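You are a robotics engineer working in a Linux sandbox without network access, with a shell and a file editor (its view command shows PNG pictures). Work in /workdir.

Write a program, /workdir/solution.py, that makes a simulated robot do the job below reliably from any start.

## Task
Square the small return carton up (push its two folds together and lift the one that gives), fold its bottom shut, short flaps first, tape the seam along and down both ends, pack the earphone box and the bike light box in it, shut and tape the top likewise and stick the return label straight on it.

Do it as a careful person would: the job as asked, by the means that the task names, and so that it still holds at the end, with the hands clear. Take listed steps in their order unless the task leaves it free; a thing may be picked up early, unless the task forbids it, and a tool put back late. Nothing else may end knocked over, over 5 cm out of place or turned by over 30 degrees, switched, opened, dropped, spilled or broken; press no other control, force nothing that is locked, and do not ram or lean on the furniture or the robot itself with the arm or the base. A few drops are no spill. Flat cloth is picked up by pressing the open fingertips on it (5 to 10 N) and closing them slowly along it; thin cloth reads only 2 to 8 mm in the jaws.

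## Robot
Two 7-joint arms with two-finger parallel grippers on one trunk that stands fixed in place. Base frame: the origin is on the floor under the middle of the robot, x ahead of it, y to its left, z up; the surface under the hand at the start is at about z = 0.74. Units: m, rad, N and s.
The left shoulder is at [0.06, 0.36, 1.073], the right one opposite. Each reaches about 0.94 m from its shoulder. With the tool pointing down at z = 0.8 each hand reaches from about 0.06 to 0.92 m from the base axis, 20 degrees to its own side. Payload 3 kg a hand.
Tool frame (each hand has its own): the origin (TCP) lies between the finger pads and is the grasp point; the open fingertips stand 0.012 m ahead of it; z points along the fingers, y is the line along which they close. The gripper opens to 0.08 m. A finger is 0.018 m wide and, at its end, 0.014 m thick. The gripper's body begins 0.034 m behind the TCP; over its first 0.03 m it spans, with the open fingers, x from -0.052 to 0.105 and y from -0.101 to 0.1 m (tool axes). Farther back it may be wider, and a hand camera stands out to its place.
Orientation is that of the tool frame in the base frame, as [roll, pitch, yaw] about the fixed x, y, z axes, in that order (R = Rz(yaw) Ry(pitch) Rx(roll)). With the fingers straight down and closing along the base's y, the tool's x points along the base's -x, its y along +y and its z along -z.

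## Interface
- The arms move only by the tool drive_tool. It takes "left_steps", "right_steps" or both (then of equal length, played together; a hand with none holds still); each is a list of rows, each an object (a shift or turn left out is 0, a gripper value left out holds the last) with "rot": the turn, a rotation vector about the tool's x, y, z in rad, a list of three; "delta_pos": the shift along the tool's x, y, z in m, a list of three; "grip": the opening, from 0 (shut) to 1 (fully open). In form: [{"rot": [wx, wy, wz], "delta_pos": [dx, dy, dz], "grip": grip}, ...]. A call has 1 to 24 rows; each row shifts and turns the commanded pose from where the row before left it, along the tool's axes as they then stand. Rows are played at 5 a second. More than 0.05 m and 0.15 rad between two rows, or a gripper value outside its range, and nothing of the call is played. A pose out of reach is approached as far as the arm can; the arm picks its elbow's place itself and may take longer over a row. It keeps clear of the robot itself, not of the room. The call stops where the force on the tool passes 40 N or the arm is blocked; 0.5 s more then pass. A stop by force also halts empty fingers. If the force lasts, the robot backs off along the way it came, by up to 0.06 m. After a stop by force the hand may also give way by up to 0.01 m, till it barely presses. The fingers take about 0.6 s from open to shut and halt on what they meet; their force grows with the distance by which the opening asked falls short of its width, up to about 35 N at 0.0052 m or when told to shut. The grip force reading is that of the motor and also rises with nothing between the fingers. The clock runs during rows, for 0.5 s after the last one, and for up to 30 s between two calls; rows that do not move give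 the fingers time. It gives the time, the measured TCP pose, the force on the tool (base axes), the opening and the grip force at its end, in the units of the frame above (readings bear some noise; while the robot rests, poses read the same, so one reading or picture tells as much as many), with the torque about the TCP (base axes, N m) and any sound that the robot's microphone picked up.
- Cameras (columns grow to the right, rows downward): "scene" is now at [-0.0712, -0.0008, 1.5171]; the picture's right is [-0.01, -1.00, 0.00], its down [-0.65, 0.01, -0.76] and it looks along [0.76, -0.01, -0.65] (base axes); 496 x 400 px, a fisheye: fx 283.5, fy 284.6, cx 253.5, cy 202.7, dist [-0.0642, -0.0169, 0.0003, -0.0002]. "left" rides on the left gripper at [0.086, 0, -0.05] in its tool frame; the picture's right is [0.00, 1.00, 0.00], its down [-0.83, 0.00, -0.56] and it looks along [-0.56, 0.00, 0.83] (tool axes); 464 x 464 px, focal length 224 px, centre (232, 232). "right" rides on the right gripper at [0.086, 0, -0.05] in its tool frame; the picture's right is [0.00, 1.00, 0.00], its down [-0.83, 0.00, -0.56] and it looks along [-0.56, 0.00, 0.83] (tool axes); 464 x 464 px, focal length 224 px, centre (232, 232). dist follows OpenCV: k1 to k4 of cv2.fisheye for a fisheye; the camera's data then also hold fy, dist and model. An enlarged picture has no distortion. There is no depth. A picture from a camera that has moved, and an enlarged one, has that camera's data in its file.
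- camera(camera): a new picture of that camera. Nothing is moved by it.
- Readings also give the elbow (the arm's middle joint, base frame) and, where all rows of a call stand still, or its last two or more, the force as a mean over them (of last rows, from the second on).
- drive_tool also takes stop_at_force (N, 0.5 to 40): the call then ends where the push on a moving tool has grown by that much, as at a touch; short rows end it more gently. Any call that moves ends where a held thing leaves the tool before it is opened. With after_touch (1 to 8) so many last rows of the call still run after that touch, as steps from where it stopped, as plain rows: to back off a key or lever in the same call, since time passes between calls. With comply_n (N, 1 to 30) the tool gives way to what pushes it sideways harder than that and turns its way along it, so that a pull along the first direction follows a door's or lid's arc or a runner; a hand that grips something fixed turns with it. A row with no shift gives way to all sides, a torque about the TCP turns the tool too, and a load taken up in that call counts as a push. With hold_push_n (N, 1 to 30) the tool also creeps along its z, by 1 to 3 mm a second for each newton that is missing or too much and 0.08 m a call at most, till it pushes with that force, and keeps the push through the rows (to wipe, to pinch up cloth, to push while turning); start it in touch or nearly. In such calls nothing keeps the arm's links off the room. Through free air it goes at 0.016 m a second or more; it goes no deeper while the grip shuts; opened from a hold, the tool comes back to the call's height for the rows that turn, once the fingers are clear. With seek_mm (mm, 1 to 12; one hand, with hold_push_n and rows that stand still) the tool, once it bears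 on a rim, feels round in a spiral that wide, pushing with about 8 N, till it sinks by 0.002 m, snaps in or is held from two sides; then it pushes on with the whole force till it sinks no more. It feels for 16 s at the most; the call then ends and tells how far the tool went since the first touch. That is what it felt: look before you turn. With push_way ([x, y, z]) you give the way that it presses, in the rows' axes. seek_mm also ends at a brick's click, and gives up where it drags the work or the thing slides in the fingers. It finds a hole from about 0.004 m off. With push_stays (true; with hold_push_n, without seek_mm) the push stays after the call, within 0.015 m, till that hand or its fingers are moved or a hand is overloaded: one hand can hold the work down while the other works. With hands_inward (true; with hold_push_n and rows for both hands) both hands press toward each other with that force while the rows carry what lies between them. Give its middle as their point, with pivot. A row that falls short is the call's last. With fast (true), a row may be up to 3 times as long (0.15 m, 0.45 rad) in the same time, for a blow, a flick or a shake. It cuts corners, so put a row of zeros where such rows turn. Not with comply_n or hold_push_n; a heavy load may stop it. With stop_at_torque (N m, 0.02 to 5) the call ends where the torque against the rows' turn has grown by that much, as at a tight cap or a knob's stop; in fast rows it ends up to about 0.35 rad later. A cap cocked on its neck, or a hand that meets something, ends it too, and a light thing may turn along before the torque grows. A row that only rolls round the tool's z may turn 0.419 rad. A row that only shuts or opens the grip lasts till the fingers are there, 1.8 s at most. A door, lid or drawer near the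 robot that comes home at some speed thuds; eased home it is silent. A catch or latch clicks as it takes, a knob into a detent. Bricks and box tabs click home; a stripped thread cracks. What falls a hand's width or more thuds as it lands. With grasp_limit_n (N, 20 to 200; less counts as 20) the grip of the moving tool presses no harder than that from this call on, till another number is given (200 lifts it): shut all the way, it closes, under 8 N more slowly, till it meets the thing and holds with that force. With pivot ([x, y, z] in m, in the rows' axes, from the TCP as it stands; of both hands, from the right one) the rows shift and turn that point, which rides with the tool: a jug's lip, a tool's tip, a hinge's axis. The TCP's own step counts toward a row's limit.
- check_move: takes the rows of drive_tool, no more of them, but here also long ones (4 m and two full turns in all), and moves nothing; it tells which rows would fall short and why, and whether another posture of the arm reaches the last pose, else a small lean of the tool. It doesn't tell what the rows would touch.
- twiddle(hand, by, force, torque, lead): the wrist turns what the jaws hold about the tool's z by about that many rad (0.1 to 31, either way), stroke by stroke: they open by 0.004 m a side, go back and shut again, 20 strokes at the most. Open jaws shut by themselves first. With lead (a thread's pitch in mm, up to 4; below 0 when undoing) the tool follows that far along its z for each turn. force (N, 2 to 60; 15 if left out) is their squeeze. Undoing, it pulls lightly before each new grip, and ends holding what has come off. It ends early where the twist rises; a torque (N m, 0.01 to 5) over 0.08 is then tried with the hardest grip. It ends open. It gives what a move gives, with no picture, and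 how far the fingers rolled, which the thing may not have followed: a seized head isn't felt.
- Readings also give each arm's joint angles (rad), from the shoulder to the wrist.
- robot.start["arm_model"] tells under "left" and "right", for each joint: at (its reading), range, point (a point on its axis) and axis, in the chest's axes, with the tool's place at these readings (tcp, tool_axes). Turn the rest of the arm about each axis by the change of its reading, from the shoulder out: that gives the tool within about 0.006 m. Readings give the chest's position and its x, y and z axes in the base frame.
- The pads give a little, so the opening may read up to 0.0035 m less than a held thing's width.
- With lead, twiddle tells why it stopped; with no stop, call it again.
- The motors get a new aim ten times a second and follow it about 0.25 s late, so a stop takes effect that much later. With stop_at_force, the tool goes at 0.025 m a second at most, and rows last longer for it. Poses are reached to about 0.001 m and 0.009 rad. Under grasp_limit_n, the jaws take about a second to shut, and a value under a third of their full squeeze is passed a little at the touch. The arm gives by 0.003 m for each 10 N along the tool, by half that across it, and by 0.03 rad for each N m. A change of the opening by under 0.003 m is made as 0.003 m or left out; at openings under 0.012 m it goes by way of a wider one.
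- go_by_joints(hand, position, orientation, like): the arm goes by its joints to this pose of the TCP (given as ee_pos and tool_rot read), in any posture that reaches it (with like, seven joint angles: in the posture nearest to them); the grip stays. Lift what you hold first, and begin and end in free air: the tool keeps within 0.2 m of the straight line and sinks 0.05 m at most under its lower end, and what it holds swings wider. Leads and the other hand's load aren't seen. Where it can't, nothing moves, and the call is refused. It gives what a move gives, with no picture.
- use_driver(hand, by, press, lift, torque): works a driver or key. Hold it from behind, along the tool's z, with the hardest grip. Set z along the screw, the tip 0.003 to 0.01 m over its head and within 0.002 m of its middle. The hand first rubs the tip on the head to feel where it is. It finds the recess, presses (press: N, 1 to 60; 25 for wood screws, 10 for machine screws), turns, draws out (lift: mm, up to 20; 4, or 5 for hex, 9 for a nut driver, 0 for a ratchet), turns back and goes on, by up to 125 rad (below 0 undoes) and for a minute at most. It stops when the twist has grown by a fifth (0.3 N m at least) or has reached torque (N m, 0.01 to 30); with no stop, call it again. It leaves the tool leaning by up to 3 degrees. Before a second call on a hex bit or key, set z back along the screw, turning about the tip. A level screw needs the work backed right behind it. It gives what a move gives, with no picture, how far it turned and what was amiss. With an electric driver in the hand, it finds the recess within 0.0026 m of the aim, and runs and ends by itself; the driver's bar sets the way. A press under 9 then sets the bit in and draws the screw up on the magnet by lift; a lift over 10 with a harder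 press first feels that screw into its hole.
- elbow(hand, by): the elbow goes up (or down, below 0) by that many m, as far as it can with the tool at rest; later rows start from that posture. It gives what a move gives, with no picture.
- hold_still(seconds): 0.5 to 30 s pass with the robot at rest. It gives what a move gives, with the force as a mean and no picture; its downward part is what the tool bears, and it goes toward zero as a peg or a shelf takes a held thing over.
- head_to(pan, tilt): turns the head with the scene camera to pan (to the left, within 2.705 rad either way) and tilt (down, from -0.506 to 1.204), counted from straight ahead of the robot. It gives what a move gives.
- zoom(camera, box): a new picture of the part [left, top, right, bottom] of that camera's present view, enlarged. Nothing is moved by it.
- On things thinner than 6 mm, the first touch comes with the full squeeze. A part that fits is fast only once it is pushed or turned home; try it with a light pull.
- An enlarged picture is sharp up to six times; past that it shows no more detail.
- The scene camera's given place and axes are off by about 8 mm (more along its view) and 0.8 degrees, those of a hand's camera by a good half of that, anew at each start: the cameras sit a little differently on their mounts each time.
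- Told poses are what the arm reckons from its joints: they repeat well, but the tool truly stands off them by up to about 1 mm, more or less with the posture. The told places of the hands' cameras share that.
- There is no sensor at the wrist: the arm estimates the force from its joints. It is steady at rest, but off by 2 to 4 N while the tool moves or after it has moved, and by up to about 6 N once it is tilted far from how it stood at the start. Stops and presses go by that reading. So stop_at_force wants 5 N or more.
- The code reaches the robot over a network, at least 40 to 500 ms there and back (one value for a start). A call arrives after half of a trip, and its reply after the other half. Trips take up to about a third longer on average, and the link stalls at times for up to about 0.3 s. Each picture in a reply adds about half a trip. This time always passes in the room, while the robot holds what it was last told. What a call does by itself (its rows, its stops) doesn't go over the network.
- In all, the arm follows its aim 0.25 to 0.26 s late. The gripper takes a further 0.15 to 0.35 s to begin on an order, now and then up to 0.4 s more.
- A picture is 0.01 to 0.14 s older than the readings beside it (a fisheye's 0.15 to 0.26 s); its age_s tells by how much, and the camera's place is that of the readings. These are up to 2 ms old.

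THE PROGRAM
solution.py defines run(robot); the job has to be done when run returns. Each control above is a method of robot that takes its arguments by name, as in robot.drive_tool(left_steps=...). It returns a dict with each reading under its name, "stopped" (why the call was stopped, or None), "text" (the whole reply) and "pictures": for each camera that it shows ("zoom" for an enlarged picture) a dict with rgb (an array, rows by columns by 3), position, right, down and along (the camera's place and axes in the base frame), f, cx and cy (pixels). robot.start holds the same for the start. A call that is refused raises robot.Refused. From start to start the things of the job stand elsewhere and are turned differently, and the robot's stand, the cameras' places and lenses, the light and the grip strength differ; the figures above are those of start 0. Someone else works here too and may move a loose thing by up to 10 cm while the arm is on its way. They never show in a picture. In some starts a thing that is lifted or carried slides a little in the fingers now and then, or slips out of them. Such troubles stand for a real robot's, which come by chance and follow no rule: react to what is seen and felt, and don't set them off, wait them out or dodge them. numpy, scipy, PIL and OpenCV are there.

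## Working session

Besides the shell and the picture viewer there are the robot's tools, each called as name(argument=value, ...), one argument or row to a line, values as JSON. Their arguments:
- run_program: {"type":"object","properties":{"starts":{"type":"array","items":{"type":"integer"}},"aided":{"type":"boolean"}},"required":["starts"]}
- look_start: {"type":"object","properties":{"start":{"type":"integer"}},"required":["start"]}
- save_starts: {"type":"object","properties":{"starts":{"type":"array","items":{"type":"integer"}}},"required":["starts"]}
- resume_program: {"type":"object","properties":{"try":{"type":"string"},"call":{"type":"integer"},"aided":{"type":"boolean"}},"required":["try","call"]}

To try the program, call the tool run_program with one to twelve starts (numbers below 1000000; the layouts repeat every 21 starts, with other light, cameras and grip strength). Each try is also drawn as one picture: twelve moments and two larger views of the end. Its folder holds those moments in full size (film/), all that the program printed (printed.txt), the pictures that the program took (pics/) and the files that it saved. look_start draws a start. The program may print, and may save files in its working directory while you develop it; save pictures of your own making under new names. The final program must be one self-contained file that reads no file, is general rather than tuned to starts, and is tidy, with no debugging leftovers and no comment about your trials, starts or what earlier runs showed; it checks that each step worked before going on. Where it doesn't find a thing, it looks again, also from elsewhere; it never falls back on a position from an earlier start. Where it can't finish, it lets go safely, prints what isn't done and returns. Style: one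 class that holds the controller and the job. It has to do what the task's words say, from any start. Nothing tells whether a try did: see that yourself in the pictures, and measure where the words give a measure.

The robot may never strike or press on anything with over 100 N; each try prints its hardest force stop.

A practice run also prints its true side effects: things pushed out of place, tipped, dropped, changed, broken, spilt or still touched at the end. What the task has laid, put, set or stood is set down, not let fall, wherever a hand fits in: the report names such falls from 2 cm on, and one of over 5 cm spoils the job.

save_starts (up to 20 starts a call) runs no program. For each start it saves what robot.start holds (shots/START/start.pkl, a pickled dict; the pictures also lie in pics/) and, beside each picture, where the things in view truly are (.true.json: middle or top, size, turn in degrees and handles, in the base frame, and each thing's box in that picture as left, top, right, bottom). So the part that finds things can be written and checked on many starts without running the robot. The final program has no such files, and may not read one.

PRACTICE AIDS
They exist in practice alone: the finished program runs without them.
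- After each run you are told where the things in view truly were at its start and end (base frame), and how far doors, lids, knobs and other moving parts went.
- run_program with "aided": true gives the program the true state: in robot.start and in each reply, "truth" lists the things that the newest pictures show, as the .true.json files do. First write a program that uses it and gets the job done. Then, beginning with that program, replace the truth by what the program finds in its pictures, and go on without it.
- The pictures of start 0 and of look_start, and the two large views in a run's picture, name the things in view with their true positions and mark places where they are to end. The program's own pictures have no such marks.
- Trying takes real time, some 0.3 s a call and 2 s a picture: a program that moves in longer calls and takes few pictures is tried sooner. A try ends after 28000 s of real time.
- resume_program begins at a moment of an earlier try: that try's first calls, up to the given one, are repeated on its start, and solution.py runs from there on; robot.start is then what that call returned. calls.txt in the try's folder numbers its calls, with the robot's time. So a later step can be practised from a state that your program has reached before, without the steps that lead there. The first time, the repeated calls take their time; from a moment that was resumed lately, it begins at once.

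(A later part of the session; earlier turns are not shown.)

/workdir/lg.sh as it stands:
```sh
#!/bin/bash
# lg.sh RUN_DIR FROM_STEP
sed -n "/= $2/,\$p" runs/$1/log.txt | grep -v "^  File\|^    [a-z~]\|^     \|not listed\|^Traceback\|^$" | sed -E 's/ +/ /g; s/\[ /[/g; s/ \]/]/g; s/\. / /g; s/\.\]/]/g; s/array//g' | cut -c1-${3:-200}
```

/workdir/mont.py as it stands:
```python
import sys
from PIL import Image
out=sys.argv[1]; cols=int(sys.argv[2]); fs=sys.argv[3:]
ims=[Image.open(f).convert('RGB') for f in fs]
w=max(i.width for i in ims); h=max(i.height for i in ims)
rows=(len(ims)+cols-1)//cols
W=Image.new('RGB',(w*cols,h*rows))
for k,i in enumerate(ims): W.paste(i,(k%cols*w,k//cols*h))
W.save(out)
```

resume_program(
  try="046_start4",
  call=124,
  aided=true,
)

```text
start 4: the program ran to its end; ended at 238 s after 20 calls; force stops 0; side effects: rt carton back bottom is still touched; rt carton front bottom is still touched; rt gun is still touched; picture: runs/048_start4/film.png
truly, at the start (base frame, m): small return carton middle [0.655, 0.216, 0.742], turned -69.0 degrees; earphone box middle [0.607, 0.414, 0.757], turned -32.0 degrees; small return carton inside top [0.615, 0.2, 0.818], turned -69.0 degrees; bike light box middle [0.798, 0.469, 0.76], turned -116.0 degrees; return label middle [0.718, -0.36, 0.815], turned -64.0 degrees; small return carton back bottom flap middle [0.629, 0.045, 0.751], turned to 0.0 degrees (shut 90.0, open 0.0); small return carton right bottom flap middle [0.646, 0.013, 0.744], turned to -0.0 degrees (shut 90.0, open 0.0); small return carton back wall middle [0.709, 0.076, 0.751], turned to 178.0 degrees (shut 90.0, open 0.0); red tape gun middle [0.738, -0.129, 0.769], turned -5.0 degrees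; small return carton front bottom flap middle [0.574, 0.184, 0.742], turned to 0.0 degrees (shut 90.0, open 0.0); small return carton left bottom flap middle [0.565, 0.218, 0.748], turned to 0.0 degrees (shut 90.0, open 0.0); small return carton left wall middle [0.642, 0.248, 0.748], turned to 2.0 degrees (shut 90.0, open 0.0); small return carton back top flap middle [0.79, 0.108, 0.751], turned to 0.0 degrees (shut 90.0, open 0.0); label feeder middle [0.748, -0.346, 0.777], turned -64.0 degrees; small return carton left top flap middle [0.719, 0.278, 0.748], turned to 0.0 degrees (shut 90.0, open 0.0)
truly, at the end (base frame, m): small return carton middle [0.658, 0.149, 0.864], turned 163.0 degrees; earphone box middle [0.63, 0.52, 0.757], turned 0.0 degrees; small return carton inside top [0.635, 0.076, 0.906], turned 163.0 degrees; bike light box middle [0.76, 0.521, 0.76], turned 180.0 degrees; return label middle [0.718, -0.36, 0.815], turned -64.0 degrees; small return carton right bottom flap middle [0.562, 0.097, 0.908], turned to 89.8 degrees (shut 90.0, open 0.0); small return carton back bottom flap middle [0.619, 0.04, 0.912], turned to 90.1 degrees (shut 90.0, open 0.0); small return carton front bottom flap middle [0.647, 0.112, 0.912], turned to 90.1 degrees (shut 90.0, open 0.0); red tape gun middle [0.734, -0.126, 0.85], turned -5.0 degrees; small return carton right wall middle [0.526, 0.11, 0.864], turned to 87.8 degrees (shut 90.0, open 0.0); small return carton back wall middle [0.607, 0.004, 0.864], turned to 92.2 degrees (shut 90.0, open 0.0); small return carton left bottom flap middle [0.704, 0.055, 0.908], turned to 89.8 degrees (shut 90.0, open 0.0); small return carton left wall middle [0.74, 0.043, 0.864], turned to 87.8 degrees (shut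 90.0, open 0.0); small return carton right top flap middle [0.526, 0.11, 0.782], turned to 0.0 degrees (shut 90.0, open 0.0); small return carton back top flap middle [0.607, 0.004, 0.778], turned to 0.8 degrees (shut 90.0, open 0.0); small return carton front top flap middle [0.658, 0.148, 0.778], turned to 0.7 degrees (shut 90.0, open 0.0)
truly, parts that move: small return carton back bottom flap turns from 90 (shut) to 0 (open) degrees: 0 at the start, 0 to 90.1 on the way, 90.1 at the end; small return carton right bottom flap turns from 90 (shut) to 0 (open) degrees: -0 at the start, -0 to 89.8 on the way, 89.8 at the end; small return carton back wall turns from 90 (shut) to 0 (open) degrees: 178 at the start, 92.1 to 178 on the way, 92.2 at the end; small return carton front bottom flap turns from 90 (shut) to 0 (open) degrees: 0 at the start, 0 to 90.1 on the way, 90.1 at the end; small return carton left bottom flap turns from 90 (shut) to 0 (open) degrees: 0 at the start, 0 to 89.8 on the way, 89.8 at the end; small return carton left wall turns from 90 (shut) to 0 (open) degrees: 2 at the start, 2 to 87.9 on the way, 87.8 at the end; small return carton back top flap turns from 90 (shut) to 0 (open) degrees: 0 at the start, 0 to 0.8 on the way, 0.8 at the end; small return carton left top flap turns from 90 (shut) to 0 (open) degrees: 0 at the start, 0 to 0 on the way, -0 at the end
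FAILED in tape1 Trouble('end')
```

```bash
cd /workdir && cat > lr.sh <<'E'
#!/bin/bash
./lg.sh "$@" | sed -E 's/: l e\[[^]]*\] F\[[^]]*\] w[0-9.]+/:/'
E
chmod +x lr.sh; ./lr.sh 048_start4 tape1; python3 mont.py tmp/m.png 4 runs/048_start4/v*.png
```

```text
===== tape1 call 125 clock 212.6
carton [0.6328 0.0765 0] -17.5 moved [-1.2 -1.4]
[222 #131] gun: r e[-0 1.7 -0.7] F[1 -3 0] w22.1 T[-0.42 0 -0.17]
[223 #133] up 0.005: r e[-0.4 1.4 -1] F[3 -2 -4] w22.1 T[-0.04 0.31 -0.1]
[225 #135] up 0.015: r e[-0.1 1.4 -1.2] F[1 -1 -5] w22.1 T[-0.09 0.27 -0.08]
[228 #137] up 0.04: r e[-0.1 1.5 -0.7] F[3 -3 -5] w22.1 T[-0.17 0.32 -0.06]
[232 #139] up 0.1: r e[-0.4 1.3 -0.4] F[3 -2 -5] w22.1 T[-0.23 0.46 -0.13]
[237 #141] later: r e[-0.5 1.4 -0.4] F[3 -2 -5] w22.1 T[-0.23 0.47 -0.13]
<run_path>.Trouble: end
[237 #143] failed: r e[-0.5 1.4 -0.4] F[3 -2 -5] w22.1 T[-0.23 0.47 -0.13] | bb=90.1 fb=90.1 lb=89.8 lw=87.8 rb=89.8 | d[-0.3 -0.1] 0.0 in[0.635, 0.076, 0.906]
```

View /workdir/tmp/m.png

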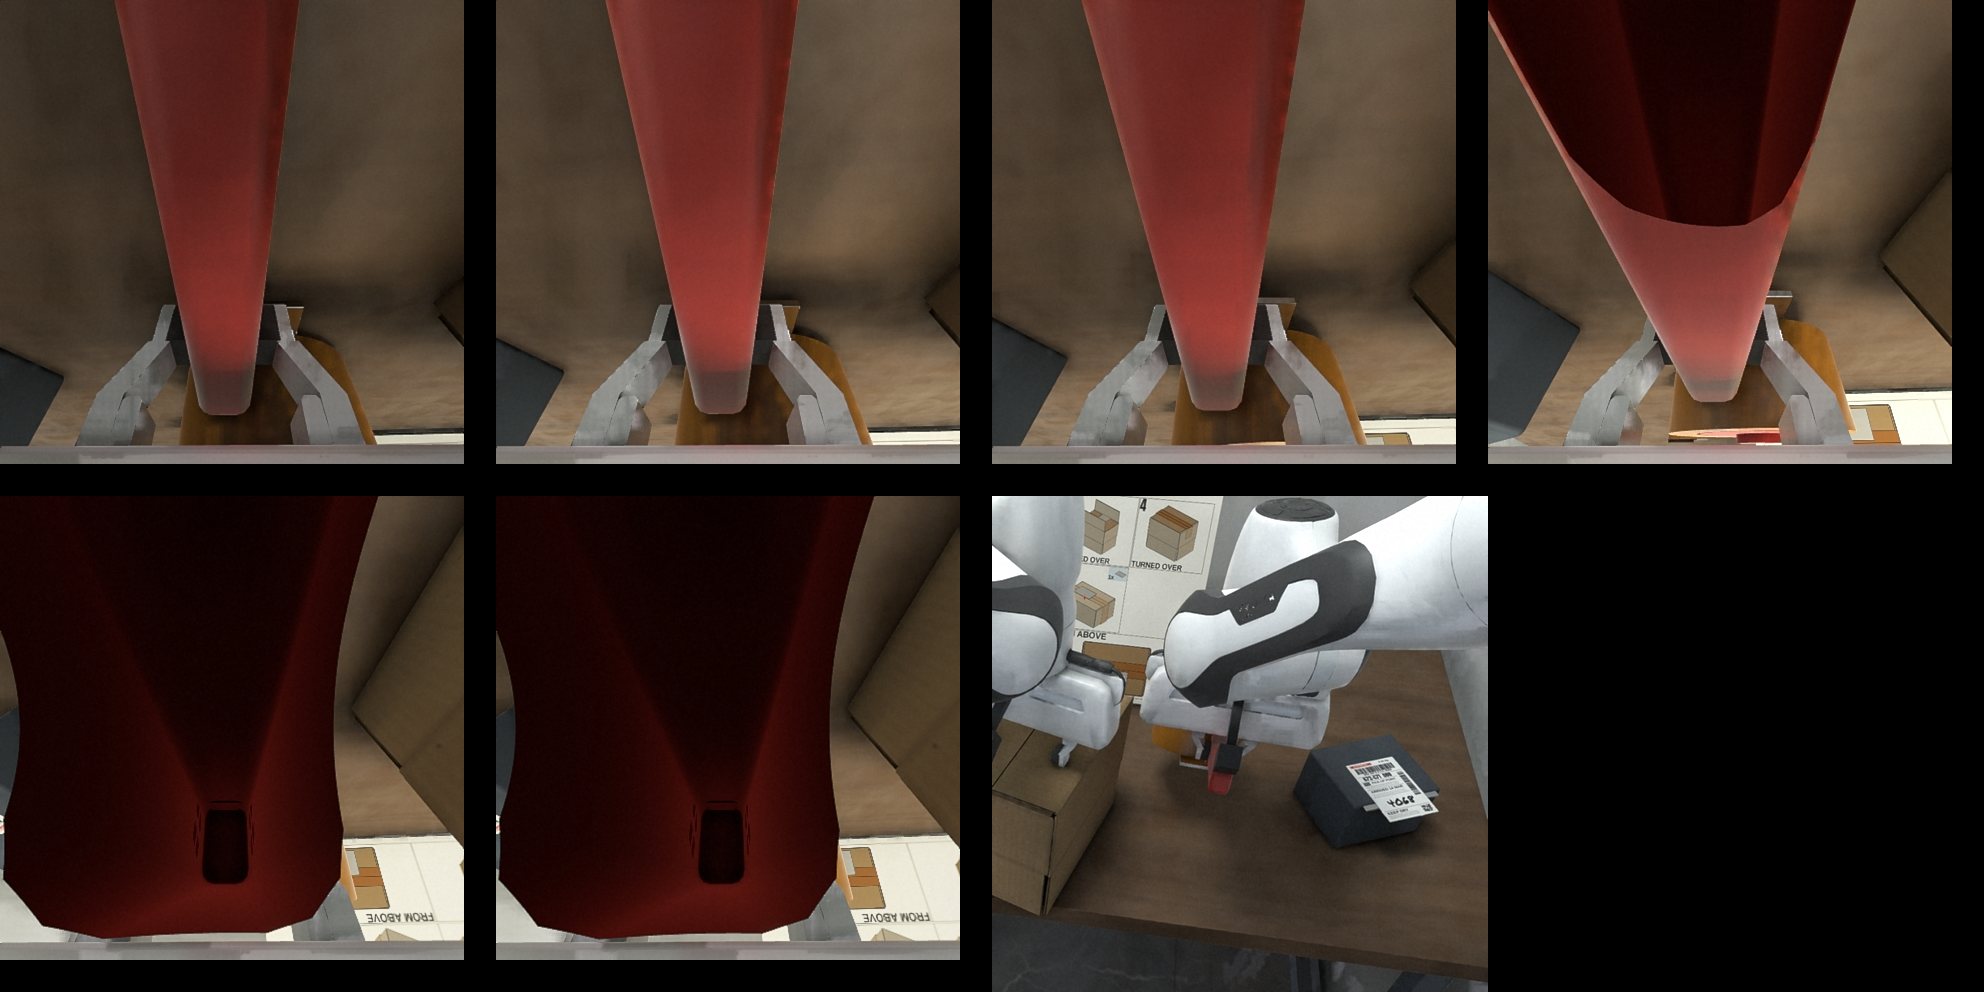

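```bash
cd /workdir && ls && cat job.py
```

```text
base.py
dev.py
exp.py
exp0.py
job.py
kin.py
last.sh
lg.sh
lr.sh
mk.sh
mk2.py
mont.py
pics
runs
shots
solution.py
sq.py
start0
tmp
vis.py
x.py
"""Builds, packs, tapes and labels the small return carton with two arms."""
import numpy as np
import cv2
from scipy.spatial.transform import Rotation

HANDS = ('left', 'right')
SIDE = {'left': 1, 'right': -1}
HOME = {'left': [0.04, -0.46, 0.0, 2.4, 0.0, 1.0, 0.03], 'right': [0.13, -0.29, 0.0, 2.4, 0.0, 1.0, 0.13]}
TABLE = 0.74
HALF_L, HALF_W, WALL, FLAP, CARD = 0.11, 0.075, 0.096, 0.076, 0.0035
RIM_UPSIDE_DOWN = TABLE + FLAP + WALL
RIM_UPRIGHT = TABLE + CARD + WALL
TIP = 0.012
BOXES = {'earphone box': (0.054, 0.088, 0.034), 'bike light box': (0.046, 0.115, 0.040)}
ROLLER = np.array([-0.191, -0.0345, -0.002])
ROLLER_R = 0.011


def vec(*values):
    return np.array(values, float)


def sin(degrees):
    return np.sin(np.radians(degrees))


def cos(degrees):
    return np.cos(np.radians(degrees))


def rx(degrees):
    return Rotation.from_euler('x', degrees, degrees=True).as_matrix()


def ry(degrees):
    return Rotation.from_euler('y', degrees, degrees=True).as_matrix()


def rz(degrees):
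    return Rotation.from_euler('z', degrees, degrees=True).as_matrix()


def wrap(angle, period=360.0, middle=0.0):
    return (angle - middle + period / 2) % period - period / 2 + middle


def down(camera_side, tilt=0.0):
    """Fingers down, the hand camera toward an azimuth and raised by a tilt."""
    return rz(camera_side) @ np.diag([1.0, -1.0, -1.0]) @ ry(tilt)


def up(height):
    return vec(0, 0, height)


class Trouble(Exception):
    """A step did not work."""


class Place:
    """A frame on the table: a point and a turn about the vertical."""

    def __init__(self, x, y, yaw, z=0.0):
        self.origin, self.yaw, self.axes = vec(x, y, z), yaw, rz(yaw)

    def point(self, p):
        return self.origin + np.asarray(p, float) @ self.axes.T

    def local(self, p):
        return (np.asarray(p, float) - self.origin) @ self.axes

    def pose(self, p, axes, opening=None):
        return self.point(p), self.axes @ axes, opening


class Job:
    def __init__(self, robot):
        self.robot = robot
        self.now = robot.start
        self.aim = {hand: (self.position(hand), self.axes(hand)) for hand in HANDS}
        self.heard = ''
        self.boxes = {}
        self.flat = self.carton = self.gun = self.label = None
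        self.rim = RIM_UPSIDE_DOWN
        self.long_flaps = 0.0

    # ---------------------------------------------------------------- motion

    def position(self, hand):
        return np.array(self.now[hand + '_ee_pos'], float)

    def axes(self, hand):
        return Rotation.from_euler('xyz', self.now[hand + '_tool_rot']).as_matrix()

    def force(self, hand):
        return np.array(self.now.get(hand + '_mean force') or self.now[hand + '_ft_force'], float)

    def opening(self, hand):
        return self.now[hand + '_grip_width']

    def note(self, reply):
        self.now = reply
        self.heard += ' '.join(line for line in reply['text'].splitlines() if line.startswith('heard'))
        return reply

    def resync(self, hand):
        self.aim[hand] = (self.position(hand), self.axes(hand))

    def plan(self, paths, step, turn):
        """Cuts way points (position, axes, opening) into rows; also gives the aim after each row."""
        rows, aims = {hand: [] for hand in paths}, {hand: [] for hand in paths}
        last = {hand: self.aim[hand] for hand in paths}
        for k in range(max(len(path) for path in paths.values())):
            legs, count = {}, 1
            for hand, path in paths.items():
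                p, axes, opening = (tuple(path[min(k, len(path) - 1)]) + (None, None))[:3]
                shift = (last[hand][0] if p is None else p) - last[hand][0]
                spin = np.zeros(3) if axes is None else Rotation.from_matrix(last[hand][1].T @ axes).as_rotvec()
                legs[hand] = shift, spin, opening
                count = max(count, int(np.ceil(max(np.linalg.norm(shift) / step, np.linalg.norm(spin) / turn) - 1e-6)))
            for hand, (shift, spin, opening) in legs.items():
                for _ in range(count):
                    p, axes = last[hand]
                    row = {'delta_pos': (axes.T @ shift / count).tolist(), 'rot': (spin / count).tolist()}
                    if opening is not None:
                        row['grip'] = float(np.clip(opening / 0.08, 0, 1))
                    last[hand] = p + shift / count, axes @ Rotation.from_rotvec(spin / count).as_matrix()
                    rows[hand].append(row)
                    aims[hand].append(last[hand])
        return rows, aims

    def move(self, left=None, right=None, step=0.04, turn=0.14, rest=0, **options):
        """Moves one hand or both through way points. A row that falls short is made up for once."""
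        paths = {hand: way if isinstance(way, list) else [way]
                 for hand, way in zip(HANDS, (left, right)) if way is not None}
        rows, aims = self.plan(paths, step, turn)
        for hand in paths:
            rows[hand] += [{'delta_pos': [0.0, 0.0, 0.0]}] * rest
            aims[hand] += aims[hand][-1:] * rest
        total = len(next(iter(rows.values())))
        size = -(-total // -(-total // 24))
        for first in range(0, total, size):
            steps = {hand + '_steps': rows[hand][first:first + size] for hand in paths}
            reply = self.note(self.robot.drive_tool(**steps, **options))
            short = [hand for hand in paths if hand + ' hand out of reach' in reply['text']]
            for hand in paths:
                self.aim[hand] = aims[hand][min(first + size, total) - 1]
                if reply['stopped'] or hand in short:
                    self.resync(hand)
            if reply['stopped']:
                raise Trouble(reply['stopped'])
            if short:
                miss = max(np.linalg.norm(self.position(hand) - aims[hand][-1][0]) for hand in short)
                if miss > 0.01:
                    raise Trouble('the %s hand cannot reach its aim' % short[0])
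                return

    def go(self, hand, *ways, **options):
        self.move(**{hand: list(ways)}, **options)

    def shift(self, hand, by, **options):
        self.go(hand, (self.aim[hand][0] + by,), **options)

    def jump(self, hand, pose, like):
        """Goes to a pose by the joints, in the posture nearest to the given one."""
        turn = Rotation.from_matrix(pose[1] @ ry(1e-3)).as_euler('xyz')
        reply = self.note(self.robot.go_by_joints(hand=hand, position=pose[0].tolist(),
                                                  orientation=turn.tolist(), like=list(like)))
        self.resync(hand)
        if reply['stopped']:
            raise Trouble(reply['stopped'])

    def grip(self, hand, opening, limit=None):
        options = {} if limit is None else {'grasp_limit_n': limit}
        self.note(self.robot.drive_tool(**{hand + '_steps': [{'grip': opening / 0.08}]}, **options))

    def wait(self, seconds):
        self.note(self.robot.hold_still(seconds=seconds))

    @staticmethod
    def parked(hand, camera_side=180):
        return vec(0.5, 0.3 * SIDE[hand], 1.16), down(camera_side)

    def park(self, *hands):
        """Takes hands straight up and then out of the head camera's view of the table."""
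        paths = {}
        for hand in hands:
            p = self.aim[hand][0]
            paths[hand] = [(vec(p[0], p[1], max(p[2], self.rim + 0.11)),), self.parked(hand)]
        self.move(**paths)

    def let_go(self):
        """Opens the hands, draws them back along their fingers and parks them."""
        for hand in HANDS:
            self.resync(hand)
            p, axes = self.aim[hand]
            if np.linalg.norm(p - self.parked(hand)[0]) < 0.01:
                continue
            self.grip(hand, min(0.08, self.opening(hand) + 0.03))
            back = p - 0.06 * axes[:, 2]
            self.go(hand, (back,), (vec(back[0], back[1], max(back[2], 1.04)),), step=0.025)
            self.jump(hand, self.parked(hand), HOME[hand])

    def persist(self, action, *args, tries=4):
        """Does something; after a mishap it lets go and begins again."""
        for _ in range(tries - 1):
            try:
                return action(*args)
            except Trouble as trouble:
                print('once more, because:', trouble)
                self.let_go()
        return action(*args)

    # ---------------------------------------------------------------- boxes

    def box_grip(self, name, tilt):
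        """The grip on a box from above, leaning as far as the reach needs; and the lean along the box."""
        box = self.boxes[name]
        away = box.origin[:2] - vec(0.06, 0.36)
        bearing = np.degrees(np.arctan2(away[1], away[0]))
        side = wrap(box.yaw, 180, bearing + 72)
        if tilt is None:
            lean = np.clip((np.linalg.norm(away) - 0.765) / 0.0042, 0, 28)
            tilt, across, depth = lean * cos(side - bearing), lean * sin(side - bearing), 0.008
        else:
            across, depth = 0.0, -0.001
        return box.point(up(TABLE + BOXES[name][2] - depth)), down(side, tilt) @ rx(-across), tilt

    def take_box(self, name, tilt=None):
        p, axes, tilt = self.box_grip(name, tilt)
        self.go('left', (vec(0.6, 0.36, 1.0), down(100), 0.08), (p - 0.1 * axes[:, 2] * vec(1, 1, 0) + up(0.1), axes))
        self.go('left', (p - 0.045 * axes[:, 2], axes), (p, axes), step=0.02, rest=1)
        self.grip('left', 0.0, limit=20)
        if abs(self.opening('left') - BOXES[name][0]) > 0.006:
            raise Trouble('the %s is not in the hand' % name)
        return p[2], tilt

    def set_aside(self, name):
        """Sets a box down to the left of where the carton is built, within easy reach."""
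        self.find_box(name)
        row = max(0.445, self.squaring_place().origin[1] + 0.33)
        box = self.boxes[name]
        if box.origin[1] > row - 0.03 and box.origin[0] < 0.79:
            return
        other = next(b.origin for n, b in self.boxes.items() if n != name)
        spots = [vec(x, row, 0) for x in (0.63, 0.76, 0.695, 0.80)]
        spot = next((s for s in spots if np.linalg.norm(s - other) > 0.125),
                    max(spots, key=lambda s: np.linalg.norm(s - other)))
        height, tilt = self.take_box(name)
        self.shift('left', up(0.02), step=0.01)
        self.shift('left', up(0.03) - 0.04 * self.aim['left'][1][:, 2] * vec(1, 1, 0), step=0.02)
        self.go('left', (spot + up(height + 0.05), down(90, tilt)))
        self.go('left', (spot + up(height + 0.001),), step=0.015, rest=1)
        self.grip('left', 0.08)
        self.shift('left', up(0.1))
        self.boxes[name] = Place(spot[0], spot[1], 90)
        self.park('left')
        self.report('staged ' + name)

    def clear_work_area(self):
        for name in sorted(BOXES, key=lambda n: self.boxes[n].origin[0]):
            self.persist(self.set_aside, name)

    # ---------------------------------------------------------------- squaring

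    def squaring_place(self):
        return Place(0.655, max(0.035, self.gun.origin[1] + 0.32), 0)

    def work_place(self):
        y = np.clip(self.gun.origin[1] + 0.205, 0.0, 0.09)
        return Place(0.64 - 0.15 * y, y, -18)

    def slide_flat(self):
        """Presses on the flat carton with both hands and slides it square in front of the robot."""
        start, goal = self.flat, self.squaring_place()

        def hands(share, height, side_first=0.0):
            x, y, _ = start.origin + (goal.origin - start.origin) * vec(share, max(share, side_first), 0)
            place = Place(x, y, start.yaw + (goal.yaw - start.yaw) * share)
            return {hand: (place.point(vec(0, 0.125 * SIDE[hand], TABLE + 2 * CARD + TIP + height)),
                           down(90 * SIDE[hand]), 0.0) for hand in HANDS}

        self.move(**hands(0, 0.12))
        self.move(**hands(0, 0.015))
        self.move(**hands(0, -0.002), step=0.005, rest=2)
        self.report('pressing')
        ways = [hands(0, -0.002, 0.7 if goal.origin[1] > start.origin[1] else 0.0)]
        ways += [hands(k, -0.002, 0.7 if goal.origin[1] > start.origin[1] else 0.0) for k in np.linspace(0.2, 1, 5)]
        self.move(**{hand: [way[hand] for way in ways] for hand in HANDS}, step=0.012, rest=1)
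        self.move(**hands(1, 0.06), step=0.02)
        self.flat = goal

    def square_up(self):
        """Pushes the two folds together, lifts the right one and bends the tube past square till it stays."""
        x, y, _ = self.flat.origin
        tube = min(y + HALF_W, 0.11)
        squeeze = 0.018

        def base(angle):
            return y + HALF_W + (tube - y - HALF_W) * np.clip((angle - 25) / 50, 0, 1)

        def right(angle, gap=0.0, height=0.0):
            hinge = vec(x, base(angle) - HALF_L - 2 * HALF_W * cos(angle), TABLE + CARD + 2 * HALF_W * sin(angle))
            return hinge + vec(0, -0.007 - gap, 0.0115 + height), down(-90, np.interp(angle, [84, 88], [-5, 0])), 0.055

        def left(angle, gap=0.0, height=0.0):
            lean = np.interp(angle, [0, 30, 85], [8, 16, 38])
            edge = vec(x, base(angle) + HALF_L + 0.0025 + gap, TABLE + height + np.interp(angle, [0, 40, 85], [0.003, 0.006, 0.028]))
            axes = down(90, -lean)
            return edge - axes @ vec(-0.009, 0, TIP), axes, 0.055

        def push(angle):
            return -np.interp(angle, [0, 8, 30, 50], [squeeze, squeeze, 0.004, 0.0]) / 2

        self.move(left=left(2, 0.012, 0.06), right=right(2, 0.012, 0.06))
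        self.move(left=left(2, 0.012), right=right(2, 0.012), step=0.02, rest=1)
        self.move(left=[left(2), left(2, push(2))], right=[right(2), right(2, push(2))], step=0.002, rest=1)
        self.report('squeezed')
        for angles in ([3, 4, 5, 6, 8, 10, 12, 15, 18], range(21, 52, 3), range(54, 85, 3)):
            self.move(left=[left(a, push(a)) for a in angles], right=[right(a, push(a)) for a in angles], rest=2)
            self.report('opened to %d' % angles[-1])
        self.move(right=right(88, 0.001, -0.0035), step=0.002, rest=2)
        self.report('pinned')
        self.move(left=left(85, 0.02, 0.002), step=0.003)
        self.move(left=[left(85, 0.05, 0.03), left(85, 0.12, 0.2), self.parked('left')])
        self.report('alone')
        self.move(right=[right(a, 0.002, -0.002) for a in range(90, 135, 4)], rest=2)
        self.report('overbent')
        self.wait(20)
        self.move(right=[right(a, 0.002, -0.002) for a in range(128, 91, -4)])
        self.move(right=right(92, 0.002, 0.01), step=0.003)
        self.shift('right', vec(-0.02, -0.03, 0.1))
        self.carton = Place(x, tube, -90)
        self.report('squared')

    def stand_up(self):
        """Takes the lying tube by its upper flap, stands it bottom up and turns it to the work place."""
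        start, goal = self.carton.origin, self.work_place()
        axes = down(-90, 0) @ rx(90)
< truncated lines 363-399 >
...fold_short_flaps(self):
        """Pinches both short flaps to true the carton, then pushes them in past level till their creases keep the fold."""
        def both(ways, twist=0.0):
            def pose(end, y, lean, out, tip, width):
                return self.at(end * (HALF_L + out), y, tip + TIP - 0.004, down(twist - 90, lean), width)
            return {'left': [pose(-1, -0.002, 0, *way) for way in ways], 'right': [pose(1, 0.0076, -15, *way) for way in ways]}

        self.move(**both([(0.002, 0.12, 0.05)]))
        self.move(**both([(0.002, 0.058, 0.05)]), step=0.02)
        self.move(**both([(0.002, 0.058, 0.0)], 1.0), rest=6, grasp_limit_n=200)
        self.report('trued')
        self.move(**both([(0.002, 0.058, 0.012)], 1.0), rest=3)
        self.move(**both([(0.002, 0.095, 0.012), (0.042, 0.095, 0.012), (0.042, 0.048, 0.012)]), step=0.02)
        self.report('beside')
        self.move(**both([(0.042 - 0.016 * k, 0.048 - 0.016 * k, 0.012 + 0.068 * k) for k in np.linspace(0, 1, 12)]), rest=2)
        self.report('short flaps pushed')
        self.move(**both([(0.026, 0.02, 0.08), (0.024, 0.0, 0.08)]), step=0.005, rest=2)
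        self.report('short flaps level')
        self.move(**both([(0.024, -0.012, 0.08)]), step=0.004, rest=2)
        self.report('short flaps in')
        self.wait(7)
        self.report('short flaps held')
        self.move(**both([(0.024, 0.03, 0.08)]), step=0.012)
        self.move(**both([(0.024, 0.12, 0.08)]))
        self.report('short flaps free')
        self.park(*HANDS)

    def fold_long_flaps(self):
        """The left hand holds the short flaps while the right turns one long flap in; then it sweeps the other."""
        def pinch(angle, x, lift=0.0, opening=None):
            turn = rx(-angle)
            p = vec(x, -HALF_W, lift) + turn @ vec(0, -CARD / 2, 0.052)
            return self.at(*p, turn @ down(0, 90), opening)

        def hold(tip):
            return self.at(0, -0.013, tip + 0.0145, down(-90, 25), 0.08)

        def sweep(angle, gap=0.0, lift=0.0):
            r = np.interp(angle, [0, 90], [0.056, 0.035])
            y = HALF_W - r * sin(angle) + (CARD + gap) * cos(angle) - 0.04
            y = max(y, HALF_W - FLAP * sin(angle) + CARD + gap - 0.04) if angle < 0 else y
            return self.at(-0.005, y, r * cos(angle) + (CARD + gap) * sin(angle) + TIP + lift, down(180), 0.08)

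        first = self.long_flaps
        self.move(left=hold(0.12), right=(self.carton.point(vec(-0.1, -0.25, 1.08)), down(200), 0.05))
        self.jump('right', pinch(first, -0.19, 0.06), [1.15, 0.33, -0.3, 2.33, -1.88, 1.31, -0.43])
        self.move(left=hold(0.03), right=pinch(first, -0.16), step=0.025)
        self.move(left=hold(-0.001), right=pinch(first, -0.098), step=0.01, rest=1)
        self.grip('right', 0.0, limit=200)
        self.report('holding')
        if abs(self.opening('right') - CARD) > 0.0025:
            raise Trouble('the long flap is not between the fingers')
        self.go('right', *[pinch(a, -0.098) for a in np.arange(first, 46, 4)], rest=1)
        self.report('rolled')
        p, axes, _ = hold(0)
        self.go('left', (p - 0.03 * axes[:, 2],), step=0.01)
        self.shift('left', up(0.1))
        self.move(left=sweep(first, 0.018, 0.07), right=pinch(65, -0.098))
        self.go('left', sweep(first, 0.018), step=0.025)
        self.go('left', *[sweep(a) for a in np.arange(first, 66, 5)], step=0.01, rest=1)
        self.report('swept')
        self.grip('right', 0.012)
        self.go('right', pinch(65, -0.17), step=0.015)
        self.go('left', sweep(80), sweep(90, -0.008), step=0.004, rest=2)
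        self.report('straddled')
        self.shift('right', vec(-0.04, -0.12, 0.08))
        self.jump('right', (vec(0.52, -0.3, 1.05), down(180)), HOME['right'])
        self.wait(2)
        self.shift('left', up(0.05), step=0.012)

    # ---------------------------------------------------------------- taping

    def gun_grip(self, lift=0.0, opening=None):
        return self.gun.pose(vec(-0.051, -0.017, TABLE + 0.029 + lift), down(180), opening)

    def roller(self, x, z, slant):
        """The right hand's pose with the gun's roller over the seam; slant leans the handle to the robot."""
        axes = ry(-slant) @ np.array([[0.0, 1, 0], [0, 0, 1], [1, 0, 0]])
        return self.at(*(vec(x, 0, z) - axes @ ROLLER), axes)

    def roller_push(self, inward):
        return -((self.force('right') - self.gun_weight) @ self.carton.axes)[[0, 2]] @ inward

    def roll(self, spots, inward, push, give, depth):
        """Rolls along one face through spots (x, z, slant). Where no tape is heard to run, it goes back and presses harder."""
        def pose(spot, deep):
            return self.roller(*(vec(*spot[:2]) + deep * inward), spot[2])

        for _ in range(8):
            self.go('right', pose(spots[0], depth), step=0.004, rest=3)
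            missing = push - self.roller_push(inward)
            self.report('press %.4f %.1f' % (depth, push - missing), False)
            if missing < 1.5:
                break
            depth += min(0.8 * give * missing, 0.004)
        for start, end in zip(spots, spots[1:]):
            for _ in range(6):
                self.heard = ''
                self.go('right', pose(end, depth), step=0.005, turn=0.05, rest=3)
                missing = push - self.roller_push(inward)
                self.report('roll %s %.4f %.1f %s' % (np.round(end, 3), depth, push - missing, self.heard), False)
                if 'rip' in self.heard:
                    depth += np.clip(0.5 * give * missing, -0.001, 0.002)
                    break
                self.go('right', pose(end, depth - 0.012), pose(start, depth - 0.012), step=0.006)
                depth += 0.002
                self.go('right', pose(start, depth), step=0.004, rest=1)
            else:
                raise Trouble('the tape does not take')
        return depth

    def tape_seam(self):
        """Lays one strip up the far end, along the seam and down the near end, and cuts it."""
        wall, top, tail = HALF_L + CARD + ROLLER_R, CARD + ROLLER_R, -0.062
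        self.move(left=self.at(-0.04, 0, 0.05, down(180), 0.08), right=self.gun_grip(0.1, 0.05))
        self.move(left=self.at(-0.04, 0, TIP - 0.004, down(180)), right=self.gun_grip(0.03), step=0.008)
        self.go('right', self.gun_grip(), step=0.015, rest=1)
        self.grip('right', 0.0, limit=200)
        self.report('gun')
        if abs(self.opening('right') - 0.022) > 0.004:
            raise Trouble('the tape gun is not in the hand')
        self.go('right', self.gun_grip(0.12), step=0.02)
        over = self.roller(0.15, 0.04, -10)
        carry = [(vec(0.64, min(-0.29, self.gun.origin[1]), 1.12), down(180)),
                 (over[0] + self.carton.axes @ vec(-0.03, -0.12, 0.02), over[1])]
        self.go('right', *carry, over, step=0.03, turn=0.12)
        self.go('right', self.roller(wall + 0.014, tail, -8), step=0.02, rest=3)
        self.gun_weight = self.force('right')
        self.report('behind')

        self.roll([(wall, z, -8) for z in (tail, -0.047, -0.03, -0.013, 0.002)], vec(-1, 0), 2.5, 0.0017, 0.0)
        self.go('right', self.roller(wall, 0.004, -8), self.roller(wall - 0.003, top, -8),
                self.roller(HALF_L, top + 0.002, -8), step=0.004, turn=0.05)
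        depth = self.roll([(x, top, -8) for x in (HALF_L, 0.075, 0.04)], vec(0, -1), 8, 0.0004, 0.0)
        self.report('far part')

        def steady(y, z):
            axes = down(180) @ rx(50)
            return self.at(*(vec(0.03, y, CARD + z) - axes @ vec(0, -0.04, TIP)), axes, 0.08)

        self.shift('left', up(0.03), step=0.01)
        self.go('left', self.at(-0.04, 0.17, 0.06, down(180)), steady(0.14, 0.04), steady(0.056, 0.015), step=0.03)
        self.go('left', steady(0.056, -0.008), step=0.005, rest=2)
        self.report('steadied')
        self.roll([(0.04, top, -8), (0.007, top, -3), (-0.027, top, 2), (-0.06, top, 6), (-0.085, top, 10),
                   (-HALF_L - 0.002, top, 15)], vec(0, -1), 8, 0.0004, depth)
        self.report('top')
        self.go('right', *[self.roller(-HALF_L - CARD - 0.013 * sin(a), CARD + 0.013 * cos(a), 15 + a * 0.7)
                           for a in range(0, 91, 10)], step=0.005, turn=0.08)
        self.roll([(-wall, z, 78) for z in (0.0, -0.02, -0.04, tail)], vec(1, 0), 6, 0.0008, 0.0)
        self.report('near end')

        self.heard = ''
        for slant in (50, 42, 36, 31, 26):
            self.go('right', self.roller(-wall + 0.002, tail, slant), turn=0.06, rest=2)
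            self.report('cut %d %s' % (slant, self.heard), False)
            if 'snap' in self.heard:
                break
        self.go('right', self.roller(-0.165, tail, slant), step=0.012)
        self.shift('left', up(0.04), step=0.015)
        self.move(left=[self.at(0.0, 0.22, 0.15, down(180)), self.parked('left')],
                  right=[self.roller(-0.165, 0.05, 25), self.roller(-0.1, 0.07, 0)], step=0.03, turn=0.12)
        self.go('right', (self.roller(0.0, 0.07, 0)[0] + self.carton.axes @ vec(0, -0.15, 0),), carry[0],
                self.gun_grip(0.12), step=0.03, turn=0.12)
        self.go('right', self.gun_grip(0.02), step=0.02)
        self.go('right', self.gun_grip(), step=0.005, rest=1)
        self.grip('right', 0.05)
        self.park('right')

    # ---------------------------------------------------------------- turning over and packing

    def turn_over(self):
        """Clamps the long walls between the fingertips of both hands and turns the carton end over end."""
        contact = 0.848
        offset = contact - (TABLE + FLAP + WALL / 2)
        start, goal = self.carton, self.work_place()

        def clamp(place, turn, middle, gap):
            slope = np.interp(turn, [0, 60, 120, 180], [12, 0, 0, -12])
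            ways = {}
            for hand in HANDS:
                side = SIDE[hand]
                axes = down(90 * side, slope - 90)
                tip = vec(0, side * (HALF_W + CARD + gap + 0.009 * abs(sin(slope))), offset + 0.009 * np.sign(slope) * (1 - cos(slope)))
                ways[hand] = place.pose(up(middle) + ry(turn) @ (tip - TIP * axes[:, 2]), ry(turn) @ axes, 0.08)
            return ways

        def through(ways):
            return {hand: [way[hand] for way in ways] for hand in HANDS}

        low, high, squeeze = TABLE + FLAP + WALL / 2, 0.925, -0.005
        self.move(**{hand: self.at(0, 0.2 * SIDE[hand], 0.12, down(90 * SIDE[hand], -25), 0.08) for hand in HANDS})
        self.move(**through([clamp(start, 0, low + 0.13, 0.05), clamp(start, 0, low, 0.012)]))
        self.move(**clamp(start, 0, low, squeeze), step=0.003, rest=2)
        self.report('clamped')
        self.move(**through([clamp(start, 0, low + 0.015, squeeze), clamp(goal, 0, high, squeeze)]), step=0.012, rest=2)
        self.report('lifted')
        self.move(**through([clamp(goal, a, high, squeeze) for a in range(5, 91, 5)]), rest=2)
        self.report('half turned')
        self.move(**through([clamp(goal, a, high, squeeze) for a in range(95, 181, 5)]), rest=2)
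        self.report('turned')
        low = TABLE + CARD + WALL / 2
        self.move(**clamp(goal, 180, low + 0.015, squeeze), step=0.015)
        self.move(**clamp(goal, 180, low, squeeze), step=0.004, rest=2)
        self.report('set down')
        self.move(**clamp(goal, 180, low, 0.015), step=0.005)
        self.move(**through([clamp(goal, 180, low + 0.04, 0.03), clamp(goal, 180, 1.04, 0.1)]))
        for hand in HANDS:
            self.jump(hand, self.parked(hand), HOME[hand])
        self.carton, self.rim, self.long_flaps = goal, RIM_UPRIGHT, 0.0

    def spread_long_flaps(self):
        """Bends both long flaps outward so that a hand fits into the carton."""
        def both(angle, gap=0.0, lift=0.0):
            ways = {}
            for hand in HANDS:
                axes = down(90 * SIDE[hand], -25)
                edge = vec(0, SIDE[hand] * (HALF_W + 0.058 * sin(angle) - gap), 0.058 * cos(angle) + lift)
                ways[hand] = self.at(*(edge - axes @ vec(0.009, 0, TIP)), axes, 0.05)
            return ways

        self.move(**both(0, 0.018, 0.08))
        self.move(**both(0, 0.018), step=0.02)
        ways = [both(a, np.interp(a, [0, 25], [0.008, 0])) for a in range(0, 56, 5)]
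        self.move(**{hand: [way[hand] for way in ways] for hand in HANDS}, rest=2)
        self.report('spread')
        self.wait(6)
        self.move(**both(15, 0.01), step=0.01)
        self.move(**both(15, 0.01, 0.08))
        self.long_flaps = -28.0
        self.park(*HANDS)

    def pack(self, name, floor):
        """Takes a box and sets it down in the middle of the carton, on what lies there."""
        tilt = 16
        self.find_carton()
        self.find_box(name)
        self.take_box(name, tilt)
        self.shift('left', up(0.05), step=0.02)
        inside = floor + BOXES[name][2] + 0.006 - self.rim
        self.go('left', (vec(*self.aim['left'][0][:2] * vec(0.5, 1) + vec(0.32, 0), 0.98), down(90, tilt)),
                self.at(0, 0.001, 0.14, down(90, tilt)), step=0.03)
        self.go('left', self.at(0, 0.001, 0.05, down(90, tilt)), step=0.02, rest=2)
        self.report('entering')
        self.go('left', self.at(0, 0.001, inside, down(90, tilt)), step=0.008, rest=2)
        self.report('inside')
        self.grip('left', 0.075)
        self.go('left', self.at(0, 0.001, 0.13, down(90, tilt)), step=0.015)
        self.report('packed')
        return floor + BOXES[name][2]

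    # ---------------------------------------------------------------- the job

    def report(self, what, look=True):
        pass

    def steps(self):
        def survey():
            self.park(*HANDS)
            self.find_things()

        def prepare():
            self.clear_work_area()
            self.find_flat()
            self.slide_flat()

        def square():
            self.find_flat()
            self.square_up()

        def stand():
            self.find_tube()
            self.stand_up()

        def short():
            self.find_carton()
            self.fold_short_flaps()

        def long():
            self.find_carton()
            self.fold_long_flaps()

        def tape():
            self.find_carton()
            self.find_gun()
            self.tape_seam()

        def turn():
            self.find_carton()
            self.turn_over()

        def spread():
            self.find_carton()
            self.spread_long_flaps()

        def pack():
            floor = TABLE + CARD
            for name in BOXES:
                floor = self.persist(self.pack, name, floor)
            self.park('left')

        return [('survey', survey), ('prepare', prepare), ('square', square), ('stand', stand), ('short1', short),
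                ('long1', long), ('tape1', tape), ('turn', turn), ('spread', spread), ('pack', pack),
                ('short2', short), ('long2', long), ('tape2', tape)]
```

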